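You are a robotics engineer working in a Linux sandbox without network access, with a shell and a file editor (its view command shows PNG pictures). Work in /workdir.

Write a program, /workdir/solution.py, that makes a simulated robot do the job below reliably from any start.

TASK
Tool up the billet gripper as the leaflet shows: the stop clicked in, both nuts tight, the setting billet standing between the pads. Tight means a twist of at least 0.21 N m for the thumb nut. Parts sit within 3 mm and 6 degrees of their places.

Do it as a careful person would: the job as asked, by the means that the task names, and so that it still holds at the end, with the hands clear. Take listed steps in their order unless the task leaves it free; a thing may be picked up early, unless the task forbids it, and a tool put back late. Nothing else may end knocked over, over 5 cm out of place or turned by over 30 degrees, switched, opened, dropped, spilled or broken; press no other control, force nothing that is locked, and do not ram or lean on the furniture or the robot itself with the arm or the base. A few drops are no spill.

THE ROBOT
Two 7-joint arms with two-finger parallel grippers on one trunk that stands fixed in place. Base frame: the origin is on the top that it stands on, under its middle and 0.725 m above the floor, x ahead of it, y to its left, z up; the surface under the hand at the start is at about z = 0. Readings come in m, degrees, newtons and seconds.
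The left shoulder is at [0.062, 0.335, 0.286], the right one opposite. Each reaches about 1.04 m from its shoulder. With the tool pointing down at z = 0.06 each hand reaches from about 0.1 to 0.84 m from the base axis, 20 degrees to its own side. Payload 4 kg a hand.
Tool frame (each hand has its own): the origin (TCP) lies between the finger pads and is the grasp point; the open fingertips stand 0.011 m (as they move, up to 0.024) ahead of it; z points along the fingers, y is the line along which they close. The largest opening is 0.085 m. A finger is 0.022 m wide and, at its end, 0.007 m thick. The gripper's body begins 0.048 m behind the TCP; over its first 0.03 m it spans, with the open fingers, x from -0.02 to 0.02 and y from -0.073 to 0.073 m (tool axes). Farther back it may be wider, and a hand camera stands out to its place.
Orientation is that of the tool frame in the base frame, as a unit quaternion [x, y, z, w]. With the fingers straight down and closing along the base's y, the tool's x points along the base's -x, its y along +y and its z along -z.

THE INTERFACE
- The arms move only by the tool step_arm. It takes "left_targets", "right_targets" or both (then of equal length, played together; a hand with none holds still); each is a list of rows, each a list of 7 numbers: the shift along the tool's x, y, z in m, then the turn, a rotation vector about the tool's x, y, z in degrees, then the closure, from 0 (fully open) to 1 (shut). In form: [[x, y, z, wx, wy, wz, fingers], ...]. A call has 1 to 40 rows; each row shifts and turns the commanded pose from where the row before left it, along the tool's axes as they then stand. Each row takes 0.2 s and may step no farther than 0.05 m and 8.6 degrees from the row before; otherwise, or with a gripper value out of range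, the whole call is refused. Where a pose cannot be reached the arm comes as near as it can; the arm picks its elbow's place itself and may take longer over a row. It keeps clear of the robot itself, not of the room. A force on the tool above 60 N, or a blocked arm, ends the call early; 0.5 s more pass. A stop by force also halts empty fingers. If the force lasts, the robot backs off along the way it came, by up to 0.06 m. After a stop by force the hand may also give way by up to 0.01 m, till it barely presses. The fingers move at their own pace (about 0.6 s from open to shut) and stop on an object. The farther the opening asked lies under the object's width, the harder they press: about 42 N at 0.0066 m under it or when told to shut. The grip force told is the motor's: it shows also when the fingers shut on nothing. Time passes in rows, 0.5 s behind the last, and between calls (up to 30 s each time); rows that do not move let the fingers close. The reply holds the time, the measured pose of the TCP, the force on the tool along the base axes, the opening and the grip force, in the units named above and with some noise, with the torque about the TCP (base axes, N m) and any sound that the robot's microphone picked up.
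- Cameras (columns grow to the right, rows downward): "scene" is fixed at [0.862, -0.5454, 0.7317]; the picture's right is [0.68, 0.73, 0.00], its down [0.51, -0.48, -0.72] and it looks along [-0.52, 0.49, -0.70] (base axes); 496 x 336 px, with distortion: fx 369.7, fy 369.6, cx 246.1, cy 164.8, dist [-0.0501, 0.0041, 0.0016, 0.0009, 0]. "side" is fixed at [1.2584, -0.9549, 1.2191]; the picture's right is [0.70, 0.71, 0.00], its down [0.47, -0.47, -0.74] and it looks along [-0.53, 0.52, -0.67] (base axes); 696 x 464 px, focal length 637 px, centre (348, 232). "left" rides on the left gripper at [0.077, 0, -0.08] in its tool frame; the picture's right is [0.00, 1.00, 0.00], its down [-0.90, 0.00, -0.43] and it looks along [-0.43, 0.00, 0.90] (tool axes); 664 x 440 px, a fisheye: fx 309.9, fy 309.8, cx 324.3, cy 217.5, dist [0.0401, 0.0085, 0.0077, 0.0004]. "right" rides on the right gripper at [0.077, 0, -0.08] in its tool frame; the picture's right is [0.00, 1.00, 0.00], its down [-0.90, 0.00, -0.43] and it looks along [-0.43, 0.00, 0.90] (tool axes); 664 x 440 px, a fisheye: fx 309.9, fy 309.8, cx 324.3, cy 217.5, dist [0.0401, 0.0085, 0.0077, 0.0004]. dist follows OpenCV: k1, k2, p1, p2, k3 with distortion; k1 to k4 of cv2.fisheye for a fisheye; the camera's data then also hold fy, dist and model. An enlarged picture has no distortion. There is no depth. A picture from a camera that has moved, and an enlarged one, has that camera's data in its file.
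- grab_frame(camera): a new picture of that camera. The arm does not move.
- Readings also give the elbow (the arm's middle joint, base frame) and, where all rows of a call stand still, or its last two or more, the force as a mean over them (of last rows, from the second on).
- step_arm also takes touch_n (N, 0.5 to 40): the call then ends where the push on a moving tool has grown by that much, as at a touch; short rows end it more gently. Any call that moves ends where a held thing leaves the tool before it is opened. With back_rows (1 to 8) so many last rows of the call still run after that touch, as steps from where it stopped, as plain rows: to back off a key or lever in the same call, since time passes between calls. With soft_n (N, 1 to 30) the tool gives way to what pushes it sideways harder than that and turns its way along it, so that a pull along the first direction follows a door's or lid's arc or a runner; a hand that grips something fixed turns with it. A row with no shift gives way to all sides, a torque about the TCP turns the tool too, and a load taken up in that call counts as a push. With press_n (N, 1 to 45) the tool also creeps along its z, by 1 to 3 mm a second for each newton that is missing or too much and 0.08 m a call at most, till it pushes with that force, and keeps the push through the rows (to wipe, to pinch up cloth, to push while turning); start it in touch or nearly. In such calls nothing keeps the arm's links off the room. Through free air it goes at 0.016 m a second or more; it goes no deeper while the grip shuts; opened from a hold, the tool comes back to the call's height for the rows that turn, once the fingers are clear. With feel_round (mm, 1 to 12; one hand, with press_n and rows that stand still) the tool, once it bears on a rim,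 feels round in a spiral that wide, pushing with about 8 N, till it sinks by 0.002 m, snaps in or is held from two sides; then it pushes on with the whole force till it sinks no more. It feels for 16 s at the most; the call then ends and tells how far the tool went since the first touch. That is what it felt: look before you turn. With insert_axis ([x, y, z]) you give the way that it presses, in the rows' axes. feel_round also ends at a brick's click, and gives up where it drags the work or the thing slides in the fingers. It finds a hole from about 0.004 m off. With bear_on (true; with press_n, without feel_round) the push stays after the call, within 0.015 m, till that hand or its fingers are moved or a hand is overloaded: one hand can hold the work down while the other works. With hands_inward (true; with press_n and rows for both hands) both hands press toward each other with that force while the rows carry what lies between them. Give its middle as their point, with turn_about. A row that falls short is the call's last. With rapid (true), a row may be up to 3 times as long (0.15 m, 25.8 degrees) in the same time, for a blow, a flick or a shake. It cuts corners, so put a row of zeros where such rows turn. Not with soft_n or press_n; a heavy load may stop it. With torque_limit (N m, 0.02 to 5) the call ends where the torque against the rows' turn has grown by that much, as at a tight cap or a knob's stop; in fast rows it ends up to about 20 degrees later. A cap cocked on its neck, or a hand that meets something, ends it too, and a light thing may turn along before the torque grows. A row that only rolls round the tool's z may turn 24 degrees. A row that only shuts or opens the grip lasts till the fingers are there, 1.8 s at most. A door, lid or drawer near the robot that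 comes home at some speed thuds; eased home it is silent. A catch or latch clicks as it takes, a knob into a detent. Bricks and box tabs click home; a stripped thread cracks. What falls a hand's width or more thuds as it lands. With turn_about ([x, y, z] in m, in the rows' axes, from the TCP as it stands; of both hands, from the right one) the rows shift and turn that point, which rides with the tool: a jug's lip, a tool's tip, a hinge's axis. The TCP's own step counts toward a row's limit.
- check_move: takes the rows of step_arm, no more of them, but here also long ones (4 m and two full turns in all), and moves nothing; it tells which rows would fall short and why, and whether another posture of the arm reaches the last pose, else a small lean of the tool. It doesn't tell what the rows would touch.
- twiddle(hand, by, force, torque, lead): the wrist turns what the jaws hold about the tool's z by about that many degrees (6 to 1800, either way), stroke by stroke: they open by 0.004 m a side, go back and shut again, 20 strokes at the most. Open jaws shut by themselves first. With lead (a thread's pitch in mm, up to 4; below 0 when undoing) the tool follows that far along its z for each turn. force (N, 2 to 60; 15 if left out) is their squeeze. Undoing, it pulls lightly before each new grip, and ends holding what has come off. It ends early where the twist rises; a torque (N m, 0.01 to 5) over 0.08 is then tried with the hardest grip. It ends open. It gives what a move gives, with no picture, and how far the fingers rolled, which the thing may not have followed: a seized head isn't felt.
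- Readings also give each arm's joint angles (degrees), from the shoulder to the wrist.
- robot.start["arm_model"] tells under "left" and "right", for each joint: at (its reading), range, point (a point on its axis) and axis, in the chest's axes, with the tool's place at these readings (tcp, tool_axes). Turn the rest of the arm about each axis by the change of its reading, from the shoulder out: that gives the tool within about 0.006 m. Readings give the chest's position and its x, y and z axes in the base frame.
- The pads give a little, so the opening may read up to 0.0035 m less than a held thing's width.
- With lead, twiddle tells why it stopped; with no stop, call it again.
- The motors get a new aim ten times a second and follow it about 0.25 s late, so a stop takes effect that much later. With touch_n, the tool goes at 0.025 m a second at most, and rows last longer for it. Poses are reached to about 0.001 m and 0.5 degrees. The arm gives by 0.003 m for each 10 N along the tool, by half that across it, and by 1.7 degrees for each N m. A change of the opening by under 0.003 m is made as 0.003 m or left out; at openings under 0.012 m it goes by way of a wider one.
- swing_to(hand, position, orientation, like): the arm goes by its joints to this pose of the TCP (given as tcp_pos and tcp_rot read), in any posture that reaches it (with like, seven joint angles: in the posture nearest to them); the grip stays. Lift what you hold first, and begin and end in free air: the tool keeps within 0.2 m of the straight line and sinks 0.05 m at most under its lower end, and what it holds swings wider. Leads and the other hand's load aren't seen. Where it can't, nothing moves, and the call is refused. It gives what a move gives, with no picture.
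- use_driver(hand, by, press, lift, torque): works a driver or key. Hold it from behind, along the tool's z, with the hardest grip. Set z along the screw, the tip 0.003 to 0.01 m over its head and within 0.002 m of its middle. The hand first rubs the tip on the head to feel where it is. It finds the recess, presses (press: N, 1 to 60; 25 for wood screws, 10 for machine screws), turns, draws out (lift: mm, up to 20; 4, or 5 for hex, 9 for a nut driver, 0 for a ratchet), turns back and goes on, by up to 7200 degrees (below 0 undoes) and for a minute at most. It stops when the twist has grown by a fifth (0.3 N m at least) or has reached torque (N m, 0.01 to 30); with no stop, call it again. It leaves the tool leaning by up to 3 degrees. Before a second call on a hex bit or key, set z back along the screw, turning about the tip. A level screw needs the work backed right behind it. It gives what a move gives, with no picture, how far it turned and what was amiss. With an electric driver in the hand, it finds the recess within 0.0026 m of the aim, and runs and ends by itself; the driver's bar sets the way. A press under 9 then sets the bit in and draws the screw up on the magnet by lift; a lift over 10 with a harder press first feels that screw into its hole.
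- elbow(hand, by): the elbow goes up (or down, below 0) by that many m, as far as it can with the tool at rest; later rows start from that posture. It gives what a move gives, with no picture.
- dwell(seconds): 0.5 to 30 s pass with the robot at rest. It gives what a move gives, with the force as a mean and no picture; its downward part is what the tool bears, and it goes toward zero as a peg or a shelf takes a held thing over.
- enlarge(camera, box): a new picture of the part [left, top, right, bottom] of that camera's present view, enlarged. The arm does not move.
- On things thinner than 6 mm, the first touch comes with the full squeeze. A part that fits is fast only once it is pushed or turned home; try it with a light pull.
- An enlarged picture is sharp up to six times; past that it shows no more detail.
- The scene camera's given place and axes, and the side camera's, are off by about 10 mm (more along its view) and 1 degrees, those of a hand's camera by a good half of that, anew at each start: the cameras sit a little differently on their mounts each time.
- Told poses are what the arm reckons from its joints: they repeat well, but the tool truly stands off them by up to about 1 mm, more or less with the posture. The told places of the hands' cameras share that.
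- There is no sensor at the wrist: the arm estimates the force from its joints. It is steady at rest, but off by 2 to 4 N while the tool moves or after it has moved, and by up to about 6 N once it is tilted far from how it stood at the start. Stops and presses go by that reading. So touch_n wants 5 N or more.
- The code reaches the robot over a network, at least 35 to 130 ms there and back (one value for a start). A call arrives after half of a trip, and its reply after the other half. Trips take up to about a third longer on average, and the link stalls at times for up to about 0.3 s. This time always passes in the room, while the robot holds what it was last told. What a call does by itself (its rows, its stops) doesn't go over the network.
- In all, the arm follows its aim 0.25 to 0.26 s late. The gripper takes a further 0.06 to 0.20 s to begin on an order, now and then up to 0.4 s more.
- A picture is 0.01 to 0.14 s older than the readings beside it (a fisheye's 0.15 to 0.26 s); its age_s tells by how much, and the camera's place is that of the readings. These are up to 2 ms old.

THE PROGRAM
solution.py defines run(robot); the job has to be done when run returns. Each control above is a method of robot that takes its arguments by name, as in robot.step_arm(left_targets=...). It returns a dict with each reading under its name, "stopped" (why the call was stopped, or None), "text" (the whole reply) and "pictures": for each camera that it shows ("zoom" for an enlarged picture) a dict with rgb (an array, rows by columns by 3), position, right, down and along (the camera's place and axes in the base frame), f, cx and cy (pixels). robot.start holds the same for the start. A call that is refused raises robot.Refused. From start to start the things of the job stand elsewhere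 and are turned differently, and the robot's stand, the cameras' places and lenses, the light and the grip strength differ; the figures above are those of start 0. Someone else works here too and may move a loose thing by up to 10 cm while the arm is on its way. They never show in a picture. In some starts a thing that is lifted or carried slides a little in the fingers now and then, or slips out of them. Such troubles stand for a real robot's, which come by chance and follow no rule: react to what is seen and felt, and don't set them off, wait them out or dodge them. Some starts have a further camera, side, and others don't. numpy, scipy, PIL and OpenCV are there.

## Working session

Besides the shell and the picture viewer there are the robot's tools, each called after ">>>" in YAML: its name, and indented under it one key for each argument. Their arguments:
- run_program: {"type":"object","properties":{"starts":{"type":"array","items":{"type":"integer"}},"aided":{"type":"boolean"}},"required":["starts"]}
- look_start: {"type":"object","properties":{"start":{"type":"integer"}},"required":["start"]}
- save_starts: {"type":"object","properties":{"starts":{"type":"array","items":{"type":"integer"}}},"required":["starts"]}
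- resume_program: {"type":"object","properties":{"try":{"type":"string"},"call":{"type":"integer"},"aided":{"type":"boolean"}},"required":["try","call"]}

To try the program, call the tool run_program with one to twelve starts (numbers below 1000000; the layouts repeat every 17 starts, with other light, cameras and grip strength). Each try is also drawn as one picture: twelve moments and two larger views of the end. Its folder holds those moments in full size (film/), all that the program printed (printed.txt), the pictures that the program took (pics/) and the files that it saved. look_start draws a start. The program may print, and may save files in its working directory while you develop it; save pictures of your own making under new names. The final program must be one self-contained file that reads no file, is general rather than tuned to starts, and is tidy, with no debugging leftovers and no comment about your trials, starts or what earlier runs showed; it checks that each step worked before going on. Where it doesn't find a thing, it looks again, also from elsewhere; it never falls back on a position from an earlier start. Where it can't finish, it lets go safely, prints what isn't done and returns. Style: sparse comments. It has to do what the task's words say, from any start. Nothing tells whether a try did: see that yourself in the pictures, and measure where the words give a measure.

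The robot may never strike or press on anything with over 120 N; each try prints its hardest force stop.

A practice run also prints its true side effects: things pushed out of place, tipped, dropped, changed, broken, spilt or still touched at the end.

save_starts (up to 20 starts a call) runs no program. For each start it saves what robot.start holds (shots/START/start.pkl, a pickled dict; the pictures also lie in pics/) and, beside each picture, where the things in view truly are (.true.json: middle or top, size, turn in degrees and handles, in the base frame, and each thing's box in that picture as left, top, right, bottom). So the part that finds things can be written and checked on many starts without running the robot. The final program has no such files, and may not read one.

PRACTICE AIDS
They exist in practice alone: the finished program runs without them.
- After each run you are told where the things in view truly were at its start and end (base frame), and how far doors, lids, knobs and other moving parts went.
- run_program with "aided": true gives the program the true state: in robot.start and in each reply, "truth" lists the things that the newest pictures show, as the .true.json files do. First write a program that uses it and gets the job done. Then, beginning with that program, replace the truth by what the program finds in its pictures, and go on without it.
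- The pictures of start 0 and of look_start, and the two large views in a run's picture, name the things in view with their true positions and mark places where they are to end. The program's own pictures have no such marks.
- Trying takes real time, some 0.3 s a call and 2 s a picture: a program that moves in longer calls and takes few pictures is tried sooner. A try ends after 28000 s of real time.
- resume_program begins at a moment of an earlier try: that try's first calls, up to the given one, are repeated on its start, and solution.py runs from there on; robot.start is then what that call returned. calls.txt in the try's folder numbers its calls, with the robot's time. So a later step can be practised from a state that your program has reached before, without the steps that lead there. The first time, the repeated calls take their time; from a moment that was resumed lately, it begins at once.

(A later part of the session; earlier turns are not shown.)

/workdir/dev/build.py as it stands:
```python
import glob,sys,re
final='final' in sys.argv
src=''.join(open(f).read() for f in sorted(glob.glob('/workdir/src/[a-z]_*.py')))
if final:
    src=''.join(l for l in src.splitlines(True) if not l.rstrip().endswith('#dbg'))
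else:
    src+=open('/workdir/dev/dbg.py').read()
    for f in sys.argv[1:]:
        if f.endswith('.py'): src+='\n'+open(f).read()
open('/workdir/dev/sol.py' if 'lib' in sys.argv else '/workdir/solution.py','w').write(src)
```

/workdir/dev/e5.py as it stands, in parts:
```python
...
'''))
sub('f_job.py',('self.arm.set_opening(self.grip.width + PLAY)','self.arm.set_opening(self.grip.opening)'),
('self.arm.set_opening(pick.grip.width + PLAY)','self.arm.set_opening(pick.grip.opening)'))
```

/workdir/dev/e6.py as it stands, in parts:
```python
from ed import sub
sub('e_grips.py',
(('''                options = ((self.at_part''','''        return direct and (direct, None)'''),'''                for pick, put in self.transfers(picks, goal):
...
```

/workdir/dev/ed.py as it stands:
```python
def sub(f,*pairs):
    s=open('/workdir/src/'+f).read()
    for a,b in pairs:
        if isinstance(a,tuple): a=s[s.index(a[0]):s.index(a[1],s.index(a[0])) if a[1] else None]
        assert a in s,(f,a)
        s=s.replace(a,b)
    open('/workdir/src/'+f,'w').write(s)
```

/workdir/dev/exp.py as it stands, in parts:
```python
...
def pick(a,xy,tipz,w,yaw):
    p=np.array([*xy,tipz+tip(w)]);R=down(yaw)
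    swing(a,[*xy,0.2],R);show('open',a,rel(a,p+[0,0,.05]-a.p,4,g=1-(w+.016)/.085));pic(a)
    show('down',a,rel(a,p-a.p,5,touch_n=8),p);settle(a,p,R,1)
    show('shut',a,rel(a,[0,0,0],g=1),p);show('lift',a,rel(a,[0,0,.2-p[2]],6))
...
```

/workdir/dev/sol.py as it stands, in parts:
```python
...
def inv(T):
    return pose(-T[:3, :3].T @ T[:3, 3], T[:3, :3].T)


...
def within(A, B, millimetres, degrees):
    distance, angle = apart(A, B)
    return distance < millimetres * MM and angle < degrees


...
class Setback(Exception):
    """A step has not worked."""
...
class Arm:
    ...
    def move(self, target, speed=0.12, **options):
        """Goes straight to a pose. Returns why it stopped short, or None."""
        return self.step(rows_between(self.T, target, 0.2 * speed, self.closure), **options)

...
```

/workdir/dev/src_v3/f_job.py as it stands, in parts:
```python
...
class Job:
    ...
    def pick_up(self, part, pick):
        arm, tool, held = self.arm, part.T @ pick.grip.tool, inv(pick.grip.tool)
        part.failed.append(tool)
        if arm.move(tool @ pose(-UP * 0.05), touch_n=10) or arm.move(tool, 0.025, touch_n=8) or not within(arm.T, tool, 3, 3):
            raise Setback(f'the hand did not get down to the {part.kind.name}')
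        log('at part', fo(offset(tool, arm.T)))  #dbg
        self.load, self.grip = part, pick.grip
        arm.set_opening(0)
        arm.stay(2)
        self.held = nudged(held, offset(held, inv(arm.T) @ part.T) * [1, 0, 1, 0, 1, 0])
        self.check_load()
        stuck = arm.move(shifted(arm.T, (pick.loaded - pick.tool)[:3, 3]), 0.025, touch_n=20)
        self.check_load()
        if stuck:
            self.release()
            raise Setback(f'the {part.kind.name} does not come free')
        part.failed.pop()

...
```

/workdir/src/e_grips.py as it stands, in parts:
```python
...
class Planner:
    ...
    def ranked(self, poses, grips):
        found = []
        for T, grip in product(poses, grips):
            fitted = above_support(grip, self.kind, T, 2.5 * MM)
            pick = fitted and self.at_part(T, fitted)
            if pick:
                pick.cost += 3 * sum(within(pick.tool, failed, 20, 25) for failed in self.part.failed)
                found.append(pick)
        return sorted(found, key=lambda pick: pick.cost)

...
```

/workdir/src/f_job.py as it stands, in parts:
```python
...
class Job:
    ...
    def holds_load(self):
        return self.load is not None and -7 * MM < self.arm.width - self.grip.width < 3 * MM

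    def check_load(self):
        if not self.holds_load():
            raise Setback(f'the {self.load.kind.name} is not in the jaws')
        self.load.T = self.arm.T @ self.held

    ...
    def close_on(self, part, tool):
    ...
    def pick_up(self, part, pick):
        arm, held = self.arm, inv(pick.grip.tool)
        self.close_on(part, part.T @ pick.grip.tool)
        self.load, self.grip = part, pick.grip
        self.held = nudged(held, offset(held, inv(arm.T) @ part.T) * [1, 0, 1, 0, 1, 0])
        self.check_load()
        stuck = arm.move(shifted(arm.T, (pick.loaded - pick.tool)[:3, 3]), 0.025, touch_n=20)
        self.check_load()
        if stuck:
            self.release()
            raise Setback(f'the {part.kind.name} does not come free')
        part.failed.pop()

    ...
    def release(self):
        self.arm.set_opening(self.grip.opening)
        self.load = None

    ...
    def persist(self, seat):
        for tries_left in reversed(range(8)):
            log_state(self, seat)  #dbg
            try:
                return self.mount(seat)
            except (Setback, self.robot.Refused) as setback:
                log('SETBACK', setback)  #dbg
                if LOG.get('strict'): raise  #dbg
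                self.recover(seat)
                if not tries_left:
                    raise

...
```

```bash
cd /workdir/dev && tail -12 ../runs/022_start77/log.txt | sed -E 's/ +/ /g' | cut -c1-110; grep -E "^48[3-6] " ../runs/022_start75/moves.txt | sed -E 's/ +/ /g; s/Mz [-0-9.]* //' | cut -c1-150; grep -h "inspect setting" ../runs/01[34]*/log.txt | sed -E 's/.*billet //; s/ +/ /g' | cut -c1-14 | tr '\n' ' '; python3 - <<'E'
from ed import sub
sub('e_grips.py',
("""            if pick:
                pick.cost += 3 * sum(within(pick.tool, failed, 20, 25) for failed in self.part.failed)
                found.append(pick)
""","""            failures = pick and sum(within(pick.tool, failed, 20, 25) for failed in self.part.failed)
            if pick and failures < 3:
                found.append(replace(pick, cost=pick.cost + 3 * failures))
"""))
sub('f_job.py',
("""        self.check_load()
        if stuck:
            self.release()
            raise Setback(f'the {part.kind.name} does not come free')
        part.failed.pop()
""","""        if stuck and self.holds_load():
            arm.move(tool, 0.025, touch_n=8)
            self.release()
            raise Setback(f'the {part.kind.name} does not come free')
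        part.failed.pop()
        self.check_load()
"""),
("""        arm, held = self.arm, inv(pick.grip.tool)
        self.close_on(part, part.T @ pick.grip.tool)
""","""        arm, tool, held = self.arm, part.T @ pick.grip.tool, inv(pick.grip.tool)
        self.close_on(part, tool)
"""),
("reversed(range(8))","reversed(range(10))"))
E
```

```text
[1309 c605 v108] at part [-0.31 0.67 -0.93 -0.24 -0.08 0.03]
[1314 c608 v108] route 51 0.022 [0.13 0.25] [ 26. 27. -0. 82. -0. 71. -26.]
[1319 c611 v109] load setting billet 0.671 [-3.38 0.18 -0.59 -0.03 -2.08 0.13]
[1319 c611 v109] body seen 0.841 [-0.03 -0.16 -0.23 0. 0. -0. ]
[1323 c613 v109] brought [ 0.28 -0.03 0.18] False
[1324 c614 v109] brought [-0.18 0.11 -0.12] False
[1333 c615 v109] brought [1.33 0.8 1.78] False
[1334 c617 v110] load setting billet 0.838 [ 0.74 -0.67 -0.88 -0. -0. 0.04]
[1334 c617 v110] inserted 0 [ 1.93 1.64 1.19 0.21 0.07 -0.01]
[1338 c621 v111] body seen 0.969 [ 0.11 0.24 0.36 -0. 0. -0. ]
[1338 c621 v111] mounted setting billet 0.823 [ 1.54 0.48 -0.23 0. 0. -0.11]
[1338 c621 v111] inspect setting billet [ 1.54 0.48 -0.23 0. 0. -0.11]
483 1124.9 step_arm r [ 873.7 -234.4 83.1] yaw -32.9 tilt 149.7 F [-0.3, 0.4, 1.0] w 0.0327 20.7 [ 15. 72. -0. 31. 26. 59. -57.] []
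484 1126.0 step_arm r [ 873.7 -234.4 83.1] yaw -32.9 tilt 149.7 F [-0.4, 0.3, 1.0] w 0.0327 20.8 [ 15. 72. -0. 31. 26. 59. -57.] []
485 1128.8 step_arm touch_n=20 r [ 865.7 -237. 89.2] yaw -31.8 tilt 151.6 F [0.2, -0.5, -6.4] w 0.0327 20.8 [ 14. 72. -0. 28. 25. 64. -55.] ['stops so
486 1130.6 step_arm r [ 864.7 -236.3 87.4] yaw -31.7 tilt 151.6 F [0.1, 0.0, -0.9] w 0.0436 0.0 [ 15. 72. -0. 28. 25. 63. -55.] ['stops so far: 1']
[-0.67 -0.17 0 [ 0.58 -0.33 0 [ 0.36 0.14 1. [ 0.23 0.13 -0 [ 0.3 -1.01 -0 [ 1.19 -0.31 0 [-0.42 0.57 0. [ 1.03 -0.15 1 [ 0.35 -0.68 - [-0.83 0.37 0. [ 0.61 -0.22 0 [ 1.41 -0.02 0 
```

```bash
cd /workdir && grep -E "^485 " runs/022_start75/moves.txt | cut -c130-520; grep -c "stops so far" runs/01[134]*/moves.txt runs/020*/moves.txt | grep -v ":0"
```

```text
 -0.  28.  25.  64. -55.] ['stops so far: 1', 'stopped in row 9 (right hand): the arm was blocked; the commanded pose is now the measured one']
runs/020_start80/moves.txt:575
```

```bash
cd /workdir; ls; wc -l src/*.py; python3 dev/build.py; wc -l solution.py
```

```text
dev
lay.py
pics
runs
shots
solution.py
src
start0
  157 src/a_geom.py
  181 src/b_parts.py
  445 src/c_vision.py
  234 src/d_arm.py
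  210 src/e_grips.py
  469 src/f_job.py
 1696 total
1761 solution.py
```

```bash
cd /workdir; python3 dev/build.py final; wc -l solution.py; sed -n 1,560p solution.py
```

```text
1668 solution.py
"""Tools up the billet gripper: end stop, fingers, thumb nuts, jaw pads and setting billet."""
from contextlib import suppress
from dataclasses import dataclass, field, replace
from functools import cached_property, lru_cache
from itertools import chain, islice, product

import cv2
import numpy as np
from scipy.ndimage import distance_transform_edt
from scipy.sparse.csgraph import dijkstra
from scipy.spatial import ConvexHull
from scipy.spatial.transform import Rotation

MM = 0.001
DEG = np.pi / 180
UP = np.array([0.0, 0.0, 1.0])
norm = np.linalg.norm


# ---------------------------------------------------------------- poses

def pose(position=(0, 0, 0), rotation=np.eye(3)):
    T = np.eye(4)
    T[:3, :3], T[:3, 3] = rotation, position
    return T


def turn(axis, degrees):
    i, j = {'x': (1, 2), 'y': (2, 0), 'z': (0, 1)}[axis]
    T = np.eye(4)
    T[i, i] = T[j, j] = np.cos(degrees * DEG)
    T[j, i] = np.sin(degrees * DEG)
    T[i, j] = -T[j, i]
    return T


def inv(T):
    return pose(-T[:3, :3].T @ T[:3, 3], T[:3, :3].T)


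def apply(T, points):
    return points @ T[:3, :3].T + T[:3, 3]


def shifted(T, shift):
    return pose(T[:3, 3] + shift, T[:3, :3])


def nudged(T, step):
    return pose(T[:3, 3] + step[:3], Rotation.from_rotvec(step[3:]).as_matrix() @ T[:3, :3])


def offset(A, B):
    """The shift and the turn, in base axes, that lead from pose A to pose B."""
    return np.r_[B[:3, 3] - A[:3, 3], Rotation.from_matrix(B[:3, :3] @ A[:3, :3].T).as_rotvec()]


def apart(A, B):
    step = offset(A, B)
    return norm(step[:3]), norm(step[3:]) / DEG


def within(A, B, millimetres, degrees):
    distance, angle = apart(A, B)
    return distance < millimetres * MM and angle < degrees


def spread(millimetres, degrees):
    return np.r_[np.ones(3) * millimetres * MM, np.ones(3) * degrees * DEG]


def unit(v):
    return v / np.maximum(norm(v, axis=-1, keepdims=True), 1e-12)


# ---------------------------------------------------------------- shapes

def box(x0, x1, y0, y1, z0, z1):
    return np.array(list(product((x0, x1), (y0, y1), (z0, z1)))) * MM


def lathe(profile, x=0, y=0, sides=32):
    angles = np.arange(sides) * 2 * np.pi / sides
    return np.array([(x + r * np.cos(a), y + r * np.sin(a), z) for r, z in profile for a in angles]) * MM


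def rounded_bar(core, profile):
    angles = np.radians([(90 * k + 45, 90 * k + a) for k in range(4) for a in np.linspace(0, 90, 5)])
    return np.array([(core * np.sign(np.cos(c)) + r * np.cos(a), core * np.sign(np.sin(c)) + r * np.sin(a), z)
                     for r, z in profile for c, a in angles]) * MM


class Shape:
    """A union of convex solids, with sample points along its edges and round its holes."""

    def __init__(self, solids, holes=(), spacing=1.5 * MM):
        self.solids = solids
        self.corners = np.vstack(solids)
        self.radius = norm(self.corners, axis=1).max()
        hulls = [ConvexHull(solid) for solid in solids]
        planes = [np.unique(hull.equations.round(7), axis=0) for hull in hulls]
        self.planes = np.vstack(planes)
        self.first = np.cumsum([0] + [len(p) for p in planes[:-1]])
        edges = [(*hull.points[np.delete(hull.simplices[f], k)], hull.equations[f, :3], hull.equations[g, :3])
                 for hull in hulls for (f, k), g in np.ndenumerate(hull.neighbors)
                 if f < g and hull.equations[f, :3] @ hull.equations[g, :3] < 0.9999]
        samples = self._sample(edges, spacing)
        samples = samples[~self._seams(samples)]
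        rims = [(a, b, UP, -UP) for rim in holes for a, b in zip(rim, np.roll(rim, 1, axis=0))]
        if rims:
            samples = np.concatenate([samples, self._sample(rims, spacing)])
        self.points, self.tangents, self.left, self.right = samples.transpose(1, 0, 2)
        self.sharp = (self.left * self.right).sum(1) < 0.85
        probes = np.vstack([self.corners, self.points])
        self.probes = probes[np.unique((probes / max(3 * MM, spacing)).round(), axis=0, return_index=True)[1]]

    @staticmethod
    def _sample(edges, spacing):
        samples = []
        for a, b, left, right in edges:
            n = max(1, round(norm(b - a) / spacing))
            samples += [(a + (b - a) * (i + 0.5) / n, unit(b - a), left, right) for i in range(n)]
        return np.array(samples)

    def _seams(self, samples):
        points, tangents, left, right = samples.transpose(1, 0, 2)
        across = np.cross(tangents, left)
        filled = sum(self.distance(points + 0.05 * MM * (np.cos(a) * left + np.sin(a) * across)) < 0
                     for a in np.radians(np.arange(15, 360, 30)))
        return np.where((left * right).sum(1) < 0.85, filled % 6 == 0, filled > 6)

    def distance(self, points):
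        heights = points @ self.planes[:, :3].T + self.planes[:, 3]
        return np.maximum.reduceat(heights, self.first, axis=1).min(1)

    def gap(self, T, other, other_T):
        relative = inv(other_T) @ T
        rough = other.distance(relative[None, :3, 3])[0] - self.radius
        if rough > 0.05:
            return rough
        gap = other.distance(apply(relative, self.probes)).min()
        return gap if gap > 0.05 else min(gap, self.distance(apply(inv(relative), other.probes)).min())

    def hides(self, eye, points, grown=-0.02 * MM):
        at_eye = self.planes[:, :3] @ eye + self.planes[:, 3] - grown
        rate = (points - eye) @ self.planes[:, :3].T
        rate[np.abs(rate) < 1e-12] = 1e-12
        crossing = -at_eye / rate
        enters = np.maximum.reduceat(np.where(rate < 0, crossing, 0), self.first, axis=1)
        leaves = np.minimum.reduceat(np.where(rate > 0, crossing, 1), self.first, axis=1)
        return (enters < leaves).any(1)

    def edges_seen(self, eye):
        sight = eye - self.points
        left, right = (sight * self.left).sum(1) > 0, (sight * self.right).sum(1) > 0
        index = np.flatnonzero(np.where(self.sharp, left | right, left != right))
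        return index[~self.hides(eye, self.points[index])]


# ---------------------------------------------------------------- the things of the job (mm)

@dataclass(eq=False)
class Kind:
    name: str
    colour: str
    shape: Shape
    bulk: Shape
    middle: float = 0.0           # height at which its colour is looked for
    period: float = 360           # turn about its own axis after which it looks the same; 0 if round
    reversible: bool = False      # looks the same upside down
    downs: tuple = ()             # (side it can rest on, regrips from there to upright), upright first
    holds: tuple = ()             # (middle, closing axis, width, depth of the fingertips, use)

    @property
    def centre(self):
        return (self.bulk.corners.min(0) + self.bulk.corners.max(0)) / 2

    @property
    def height(self):
        return self.shape.corners[:, 2].max()

    @property
    def size(self):
        return norm(self.shape.corners - self.centre, axis=1).max()

    def attitudes(self):
        """Evenly spread turns of the part about its centre."""
        tilts = np.arccos(np.linspace(1, -1, 100)[:51 if self.reversible else 100]) / DEG
        return [turn('z', 137.5 * i) @ turn('y', tilt) @ turn('z', spin) @ pose(-self.centre)
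                for i, tilt in enumerate(tilts) for spin in range(0, self.period or 1, 18)]

    def rest(self, index):
        R = Rotation.align_vectors([-UP], [self.downs[index][0]])[0].as_matrix()
        corners = self.shape.corners @ R.T
        low, high = corners.min(0), corners.max(0)
        return pose(-np.r_[(low + high)[:2] / 2, low[2]], R)

    def regrips(self, T):
        return min(self.downs, key=lambda down: T[2, :3] @ unit(np.array(down[0])))[1]

    def twins(self):
        spins = [turn('z', a) for a in range(0, 360, self.period or 15)]
        flip = pose(UP * self.height) @ turn('x', 180)
        return spins + [S @ flip for S in spins if self.reversible]


@dataclass(eq=False)
class Thing:
    kind: Kind
    T: np.ndarray = None
    mounted: bool = False
    lost_at: np.ndarray = None
    failed: list = field(default_factory=list)    # tool poses at which it could not be gripped

    @property
    def centre(self):
        return apply(self.T, self.kind.centre)

    def lose(self):
        self.lost_at, self.T = self.centre * [1, 1, 0], None


SIDES = (1, -1)
X, Y, Z = (1, 0, 0), (0, 1, 0), (0, 0, 1)
UPRIGHT = ((0, 0, -1), 0)
MOUNTING, MOVING, MAKESHIFT = range(3)

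BODY = Kind(
    'gripper body', 'grey',
    Shape([box(-105, 105, -30, 30, 11.2, 55.05), lathe([(55, 0), (55, 10.4)], sides=48)]
          + [box(26.25 * s, 101.85 * s, -19.8, 19.8, 54, 64.9) for s in SIDES]
          + [lathe([(4, 60), (4, 90.1), (3, 91.1)], 85 * s, sides=16) for s in SIDES]
          + [lathe([(2.85, 60), (2.85, 73.2), (1.85, 74.2)], 58 * s, sides=16) for s in SIDES],
          [lathe([(8.45, 55.05)])]),
    Shape([box(-105, 105, -30, 30, 11, 55), lathe([(56, 0), (56, 15)], sides=12)]
          + [box(26 * s, 102 * s, -20, 20, 54, 65) for s in SIDES]
          + [box(81 * s, 89 * s, -4, 4, 60, 91) for s in SIDES]
          + [box(64 * s, 77 * s, -43, 43, 22, 38) for s in SIDES]),
    middle=0.05, period=180)
LEAFLET = Kind(
    'leaflet', 'grey',
    Shape([np.vstack([box(-210, 210, -96.5, -95, 0, 0.1), box(-210, 210, 44, 45.5, 264, 264.1)])], spacing=6 * MM),
    Shape([np.vstack([box(-211, 211, -98, 97, 0, 1), box(-211, 211, 42, 48, 264, 266)])], spacing=10 * MM))
FINGER = Kind(
    'gripper finger', 'blue',
    Shape([box(-37.6, 37.6, -19, 19, 0, 11.7), box(17.6, 25.5, -19, 19, 0, 51.6)]
          + [box(17.6, 37.6, 11.5 * s, 19 * s, 0, 51.6) for s in SIDES]
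          + [box(33.6, 37.6, 6.7 * s, 19 * s, 0, 51.6) for s in SIDES],
          [lathe([(r, z)], x) for x, r in ((-22.65, 4.5), (4.4, 3.35)) for z in (0, 11.7)]),
    Shape([box(-37.5, 37.5, -19, 19, 0, 12), box(17.5, 37.5, -19, 19, 0, 52)]),
    middle=0.012, downs=(UPRIGHT, (X, 1), (Y, 1), ((0, -1, 0), 1), ((10, 0, 3), 1), ((-40, 0, 55), 2)),
    holds=(((25, 0, 36), Y, 38, 14, MOUNTING), ((8, 0, 10), Y, 38, 6, MOVING), ((-10, 0, 10), Y, 38, 6, MOVING),
           *(((27.5, y, 38), X, 20, 12, MOVING) for y in (0, 10, -10)),
           ((26, 0, 25.8), Z, 51.6, 6, MAKESHIFT), ((-8, 0, 5.85), Z, 11.7, 6, MAKESHIFT)))
PAD = Kind(
    'jaw pad', 'yellow',
    Shape([box(-7.75, -0.7, -22, 22, 0, 53.5), box(-7.75, 11.5, -6.1, 6.1, 0, 53.5), box(4.2, 11.5, -11.1, 11.1, 0, 53.5)]
          + [box(-11.5, -0.7, 17.75 * s, 22 * s, 0, 53.5) for s in SIDES]),
    Shape([box(-11.5, -0.7, -22, 22, 0, 54), box(-7.75, 11.5, -11, 11, 0, 54)]),
    middle=0.025, reversible=True, downs=(UPRIGHT, ((-1, 0, 0), 1), (X, 1), ((10.9, 12.2, 0), 2)),
    holds=(((-5, 0, 42), Y, 44, 10, MOUNTING), ((-5, 0, 27), Y, 44, 6, MOVING), ((0, 0, 27), Z, 54, 8, MOVING),
           *(((1.9, y, 40), X, 19.3, 12, MOVING) for y in (0, 4, -4))))
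BILLET = Kind(
    'setting billet', 'grey',
    Shape([rounded_bar(11.1, [(3.15, 0), (5.45, 2.3), (5.45, 77.7), (3.15, 80)])]),
    Shape([box(-16.5, 16.5, -16.5, 16.5, 0, 80)]),
    middle=0.03, period=90, reversible=True, downs=(UPRIGHT, (X, 1)),
    holds=(((0, 0, 70), Y, 33, 9, MOUNTING), ((0, 0, 44), Y, 33, 10, MOVING), ((0, 0, 40), Z, 80, 6, MAKESHIFT)))
STOP = Kind(
    'end stop', 'grey',
    Shape([lathe([(12.1, 12), (12.1, 29), (11.1, 30)]), lathe([(7.3, 0), (7.3, 20)])]),
    Shape([lathe([(12.3, 12), (12.3, 30)], sides=12), lathe([(8, 0), (8, 20)], sides=8)]),
    middle=0.022, period=0, downs=(UPRIGHT, (X, 1), (Z, 2)),
    holds=(((0, 0, 22), Y, 24, 7, MOUNTING), ((0, 0, 15), Z, 30, 6, MAKESHIFT)))
NUT = Kind(
    'thumb nut', 'grey',
    Shape([lathe([(14.65, 5.1), (14.65, 17)]), lathe([(9.15, 0), (9.15, 10)])], [lathe([(4.2, z)]) for z in (0, 17)]),
    Shape([lathe([(14.9, 5), (14.9, 17)], sides=12), lathe([(9.5, 0), (9.5, 10)], sides=8)]),
    middle=0.016, period=0, downs=(UPRIGHT, (X, 1), (Z, 2)),
    holds=(((0, 0, 11), Y, 29, 7.5, MOUNTING), ((0, 0, 8.5), Z, 17, 7, MAKESHIFT)))
TRAY = Kind('scrap tray', 'red', None, Shape([box(-115, 115, -115, 115, 0, 32)], spacing=10 * MM))
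STAND = Kind('robot stand', 'grey', None, Shape(
    [lathe([(54, 0), (54, 80)], sides=12), box(-110, 68, -33, 33, 75, 110),
     np.vstack([box(-25, 20, -20, 20, 100, 101), box(-265, -220, -20, 20, 1000, 1001)])]
    + [lathe([(52, 0), (52, 340)], 60, 330 * s, sides=12) for s in SIDES], spacing=15 * MM))


@dataclass(eq=False)
class Seat:
    kind: Kind
    place: np.ndarray        # on the body
    entry: float             # how far above its place the part meets its guide
    holder: 'Seat' = None    # the seat of the part that it slides into
    proud: float = 0.0       # how far above its place it stands until it is pressed or screwed home
    part: Thing = None
    done: bool = False

    def target(self, body):
        return (self.holder.part.T @ inv(self.holder.place) if self.holder else body.T) @ self.place

    def take(self, part, T):
        self.part, part.mounted, part.T = part, True, T

    def vacate(self):
        part, self.part, self.done = self.part, None, False
        part.mounted = False
        return part


def leaflet_order():
    def place(side, x, z, yaw=0):
        return turn('z', side) @ pose((x * MM, 0, z * MM)) @ turn('z', yaw)

    fingers = [Seat(FINGER, place(side, 62.5, 65, 180), 26 * MM) for side in (0, 180)]
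    nuts = [Seat(NUT, place(side, 85, 77), 14 * MM, proud=8.5 * MM) for side in (0, 180)]
    pads = [Seat(PAD, place(side, 25.15, 77), 40 * MM, finger) for side, finger in zip((0, 180), fingers)]
    return [Seat(STOP, place(0, 0, 43), 12 * MM, proud=2 * MM), *fingers, *nuts, *pads,
            Seat(BILLET, place(0, 0, 73), 58 * MM)]


def fingertip(width):
    """How far the fingertips stand ahead of the TCP at this opening."""
    return np.sqrt(0.0575 ** 2 - (width / 2 - 0.0055) ** 2) - 0.033


@lru_cache(maxsize=None)
def jaws_shape(millimetres):
    h, t = millimetres / 2, fingertip(millimetres * MM) / MM
    solids = [box(-20, 20, -42, 42, -98, -48)]
    for s in SIDES:
        links = [(h, t - 38), (h + 14, t - 38), (h + 32, t - 45), (66 + h / 4, -68), (66 + h / 4, -95), (8, -80)]
        solids += [box(-11, 11, s * h, s * (h + 7), t - 38, t), box(-8, 8, s * h, s * (h + 13), t - 40, t - 6),
                   np.array([(19.5 * x, s * y, z) for x in SIDES for y, z in links]) * MM]
    return Shape(solids, spacing=5 * MM)


WRIST = Shape([lathe([(41, -98), (41, -310)], sides=8), box(58, 102, -19, 19, -122, -66),
               box(30, 86, -47, 47, -176, -138)], spacing=10 * MM)


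# ---------------------------------------------------------------- seeing

def ramp(value, low, high):
    return np.clip((value - low) / (high - low), 0, 1)


def chroma(rgb):
    level = np.log(cv2.GaussianBlur(rgb.astype(np.float32), (0, 0), 0.8) + 15)
    return level[..., [0, 2]] - level[..., [1]]


def bench_tint(pictures):
    values = np.vstack([chroma(p['rgb'])[::4, ::4].reshape(-1, 2) for p in pictures])
    return np.median(values[(values.sum(1) < -0.17) & (np.abs(values).max(1) < 0.35)], axis=0)


def lookup(image, uv):
    uv = uv.astype(np.float32)
    return cv2.remap(image, uv[..., 0], uv[..., 1], cv2.INTER_LINEAR, borderMode=cv2.BORDER_REPLICATE)


@dataclass
class Lens:
    """What is learnt about the hand camera: how it sits off its told place, and its colour cast."""
    mount: np.ndarray
    tint: np.ndarray = None


class View:
    def __init__(self, picture, lens, tool, width):
        self.picture, self.lens = picture, lens
        axes = np.array([picture['right'], picture['down'], picture['along']]).T
        self.told = pose(picture['position'], Rotation.from_matrix(axes).as_matrix())
        self.jaws = (jaws_shape(round(width / MM)), tool)
        self.size = np.array(picture['rgb'].shape[1::-1])
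        tones = cv2.GaussianBlur(np.sqrt(picture['rgb'].astype(np.float32) + 10), (0, 0), 0.8)
        self.tones = 3 * tones - 2 * tones.mean(2, keepdims=True)
        self._colours = None

    @property
    def T(self):
        return self.told @ self.lens.mount

    @property
    def eye(self):
        return self.T[:3, 3]

    def colour(self, name):
        if self._colours is None:
            r, b = np.moveaxis(chroma(self.picture['rgb']) - self.lens.tint, 2, 0)
            maps = {'blue': ramp(b - r, 0.2, 0.4), 'yellow': ramp(-b, 0.12, 0.28) * ramp(r - b, 0.2, 0.3),
                    'red': ramp(r + b, 0.5, 0.7) * ramp(r, 0.4, 0.5)}
            rest = np.clip(1 - sum(maps.values()), 0, 1)
            maps['grey'] = rest * ramp(r + b, 0.08, 0.2)
            maps['bench'] = rest - maps['grey']
            self._colours = {key: value.astype(np.float32) for key, value in maps.items()}
        return self._colours[name]

    def project(self, points, told=False):
        p = self.picture
        local = apply(inv(self.told if told else self.T), points)
        if p.get('model') == 'fisheye':
            angle = np.arctan2(norm(local[..., :2], axis=-1, keepdims=True), local[..., 2:])
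            flat = unit(local[..., :2]) * angle * np.polyval([*p['dist'][::-1], 1], angle ** 2)
        else:
            flat = local[..., :2] / np.maximum(local[..., 2:], 1e-4)
        return flat * [p['f'], p.get('fy', p['f'])] + [p['cx'], p['cy']]

    def scale(self, point):
        return self.picture['f'] / norm(point - self.eye)

    def hidden(self, points, blockers, grown):
        flat, covered = points.reshape(-1, 3), np.zeros(points.size // 3, bool)
        rays = unit(flat - self.eye)
        for shape, T in blockers:
            near = norm(np.cross(rays, T[:3, 3] - self.eye), axis=1) < shape.radius + 2 * abs(grown)
            if near.any():
                covered[near] |= shape.hides(apply(inv(T), self.eye), apply(inv(T), flat[near]), grown)
        return covered.reshape(points.shape[:-1])

    def sees(self, points, blockers=(), grown=0.0):
        uv = self.project(points)
        inside = ((uv > 4) & (uv < self.size - 5)).all(-1) & (unit(points - self.eye) @ self.T[:3, 2] > 0.5)
        return inside & ~self.hidden(points, [self.jaws], 1.5 * MM) & ~self.hidden(points, blockers, grown)

    def evidence(self, colour, points, things):
        """+1 where a colour shows that no known thing explains, -1 where it is missing, 0 where unknown."""
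        value = (2 * lookup(self.colour(colour), self.project(points)) - 1) * self.sees(points)
        ground = self.eye + (points - self.eye) * self.eye[2] / (self.eye[2] - points[..., 2:])
        for thing in things:
            covered = self.hidden(ground, [(thing.kind.bulk, thing.T)], MM)
            value[covered] = np.clip(value[covered], -0.2, 0 if thing.kind.colour == colour or thing.kind is LEAFLET else 1)
        return value

    def rays(self):
        """The direction in which each pixel of a fisheye picture looks."""
        p, angles = self.picture, np.linspace(0, 1.6, 200)
        flat = (np.dstack(np.meshgrid(*map(np.arange, self.size))) - [p['cx'], p['cy']]) / p['f']
        angle = np.interp(norm(flat, axis=2), angles * np.polyval([*p['dist'][::-1], 1], angles ** 2), angles)
        return np.dstack([unit(flat) * np.sin(angle)[..., None], np.cos(angle)]) @ self.T[:3, :3].T

    def edges_near(self, uv, normals, reach):
        """Offset and strength (0 to 1) of the likeliest picture edge along each normal."""
        steps = np.arange(-int(reach) - 4, int(reach) + 5)
        line = uv[:, None] + steps[:, None] * normals[:, None]
        along = normals[:, None, ::-1] * [1, -1]
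        profile = sum(lookup(self.tones, line + k * along) for k in range(-2, 3)) / 5
        slope = norm(profile[:, 2:] - profile[:, :-2], axis=2)
        before, here, after = slope[:, :-2], slope[:, 1:-1], slope[:, 2:]
        strength = np.maximum(here - 0.25, 0) / (here + 0.25) * ((here > before) & (here >= after))
        best = np.arange(len(uv)), (strength * np.exp(-(steps[2:-2] / reach) ** 2)).argmax(1)
        fraction = (before - after)[best] / (2 * (before - 2 * here + after)[best] - 1e-9)
        return steps[2:-2][best[1]] + np.clip(fraction, -0.5, 0.5), np.minimum(2.5 * strength[best], 1)


def edge_errors(shape, T, view, reach, blockers):
    """Visible edge points, the directions across them, how far the picture's edges lie off, and weights."""
    index = shape.edges_seen(apply(inv(T), view.eye))
    index = index[::1 + len(index) // 700]
    index = index[view.sees(apply(T, shape.points[index]), blockers, -0.3 * MM)]
    points, tangents = apply(T, shape.points[index]), shape.tangents[index] @ T[:3, :3].T
    across = np.cross(tangents, unit(points - view.eye))
    keep = norm(across, axis=1) > 0.3
    if keep.sum() < 12:
        return None
    points, tangents, across = points[keep], tangents[keep], unit(across[keep])
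    uv = view.project(points)
    normals = unit(view.project(points + 1e-4 * tangents) - uv)[:, ::-1] * [1, -1]
    gain = ((view.project(points + 1e-4 * across) - uv) * normals).sum(1) / 1e-4
    found, strength = view.edges_near(uv, normals, max(1.5, reach * np.abs(gain).mean()))
    return points, across, found / gain, strength


def track(shape, T, views, reaches, doubt, frame=None, blockers=(), lens_doubt=None):
    """Fits a shape's edges to the pictures. doubt is how far T may be off, in the axes of frame.

    With lens_doubt the camera's mount is fitted too. Returns the pose and the share of edges found.
    """
    frame = pose(T[:3, 3]) if frame is None else frame
    lens, start = views[0].lens, inv(frame) @ T
    mount, state, score = lens.mount, np.zeros(12), 0.0
    prior = np.diag(np.r_[doubt, spread(1e-4, 1e-4) if lens_doubt is None else lens_doubt] ** -2.0)
    for reach in np.array(reaches) * MM:
        rows = []
        for view in views:
            found = edge_errors(shape, T, view, reach, blockers)
            if found is not None:
                points, across, error, strength = found
                blocks = [s * np.c_[across @ F[:3, :3], np.cross(points - F[:3, 3], across) @ F[:3, :3]]
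                          for s, F in ((1, frame), (-1, view.T))]
                grain = max(0.45 / view.scale(points.mean(0)), 0.1 * MM)
                rows.append(np.c_[blocks[0], blocks[1], error, strength, np.full(len(error), grain)])
        if not rows:
            return T, 0.0
        rows = np.vstack(rows)
        J, (error, strength, grain) = rows[:, :12], rows[:, 12:].T
        width, step = np.maximum(grain, reach / 3), np.zeros(12)
        for _ in range(5):
            weight = 0.3 * strength / (width ** 2 + (error - J @ step) ** 2)
            step = np.linalg.solve(J.T * weight @ J + prior, J.T @ (weight * error) - prior @ state)
        state += step
        T = frame @ nudged(np.eye(4), state[:6]) @ start
        if lens_doubt is not None:
            lens.mount = mount @ nudged(np.eye(4), state[6:])
        score = float(np.mean(strength * (np.abs(error - J @ step) < 1.5 * grain + 0.15 * MM)))
    return T, score


def best_fit(fits):
    return max(fits, key=lambda fit: fit[1])


def plane_grid(centre, half, cell, height):
    steps = np.arange(-round(half / cell), round(half / cell) + 1) * cell
    x, y = np.meshgrid(centre[0] + steps, centre[1] + steps)
    return np.stack([x, y, np.full(x.shape, height)], axis=2)


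def peaks(values, count, gap):
    values, found = values.astype(np.float32), []
    for _ in range(count):
        row, column = np.unravel_index(values.argmax(), values.shape)
        found.append((values[row, column], row, column))
        cv2.circle(values, (int(column), int(row)), gap, -1e9, -1)
    return found


def match_rectangles(values, grid, rectangles, yaws, count):
    """The places and turns at which weighted rectangles (x0, x1, y0, y1, weight) fit a map best."""
    cell = grid[0, 1, 0] - grid[0, 0, 0]
    half = int(1.3 * np.abs(np.array(rectangles)[:, :4]).max() / cell)
    scores = []
    for yaw in yaws:
        x, y, _ = np.moveaxis(apply(turn('z', -yaw), plane_grid((0, 0), half * cell, cell, 0)), 2, 0)
        template = np.zeros(x.shape, np.float32)
        for x0, x1, y0, y1, weight in rectangles:
            template[(x > x0) & (x < x1) & (y > y0) & (y < y1)] = weight
        scores.append(cv2.filter2D(values.astype(np.float32), -1, template, borderType=cv2.BORDER_CONSTANT))
    scores = np.array(scores)
    return [pose(grid[r, c] * [1, 1, 0]) @ turn('z', yaws[scores[:, r, c].argmax()])
            for _, r, c in peaks(scores.max(0), count, 8)]


def match_outline(kind, rest, views, near, radius, things):
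    """Resting poses near a place whose outlines cover most of the kind's colour, best first."""
    cell, half = 1.5 * MM, 0.06
    height = near[2] + apply(rest, kind.bulk.corners)[:, 2].mean()
    grid = plane_grid(near, radius + half, cell, height)
    maps = [view.evidence(kind.colour, grid, things).astype(np.float32) for view in views]
    n, found = round(half / cell), []
    for yaw in range(0, max(1, kind.period) if abs(rest[2, 2]) > 0.99 else 360, 10):
        T, total = pose(near) @ turn('z', yaw) @ rest, 0
        for view, values in zip(views, maps):
            template = np.zeros((2 * n + 1, 2 * n + 1), np.float32)
            for solid in kind.shape.solids:
                rays = apply(T, solid) - view.eye
                flat = (view.eye + rays * (height - view.eye[2]) / rays[:, 2:] - near)[:, :2] / cell + n
                cv2.fillConvexPoly(template, cv2.convexHull((16 * flat).astype(np.int32)), 1.0, shift=4)
            total = total + cv2.matchTemplate(values, template, cv2.TM_CCORR)
        value, row, column = peaks(total, 1, 1)[0]
```

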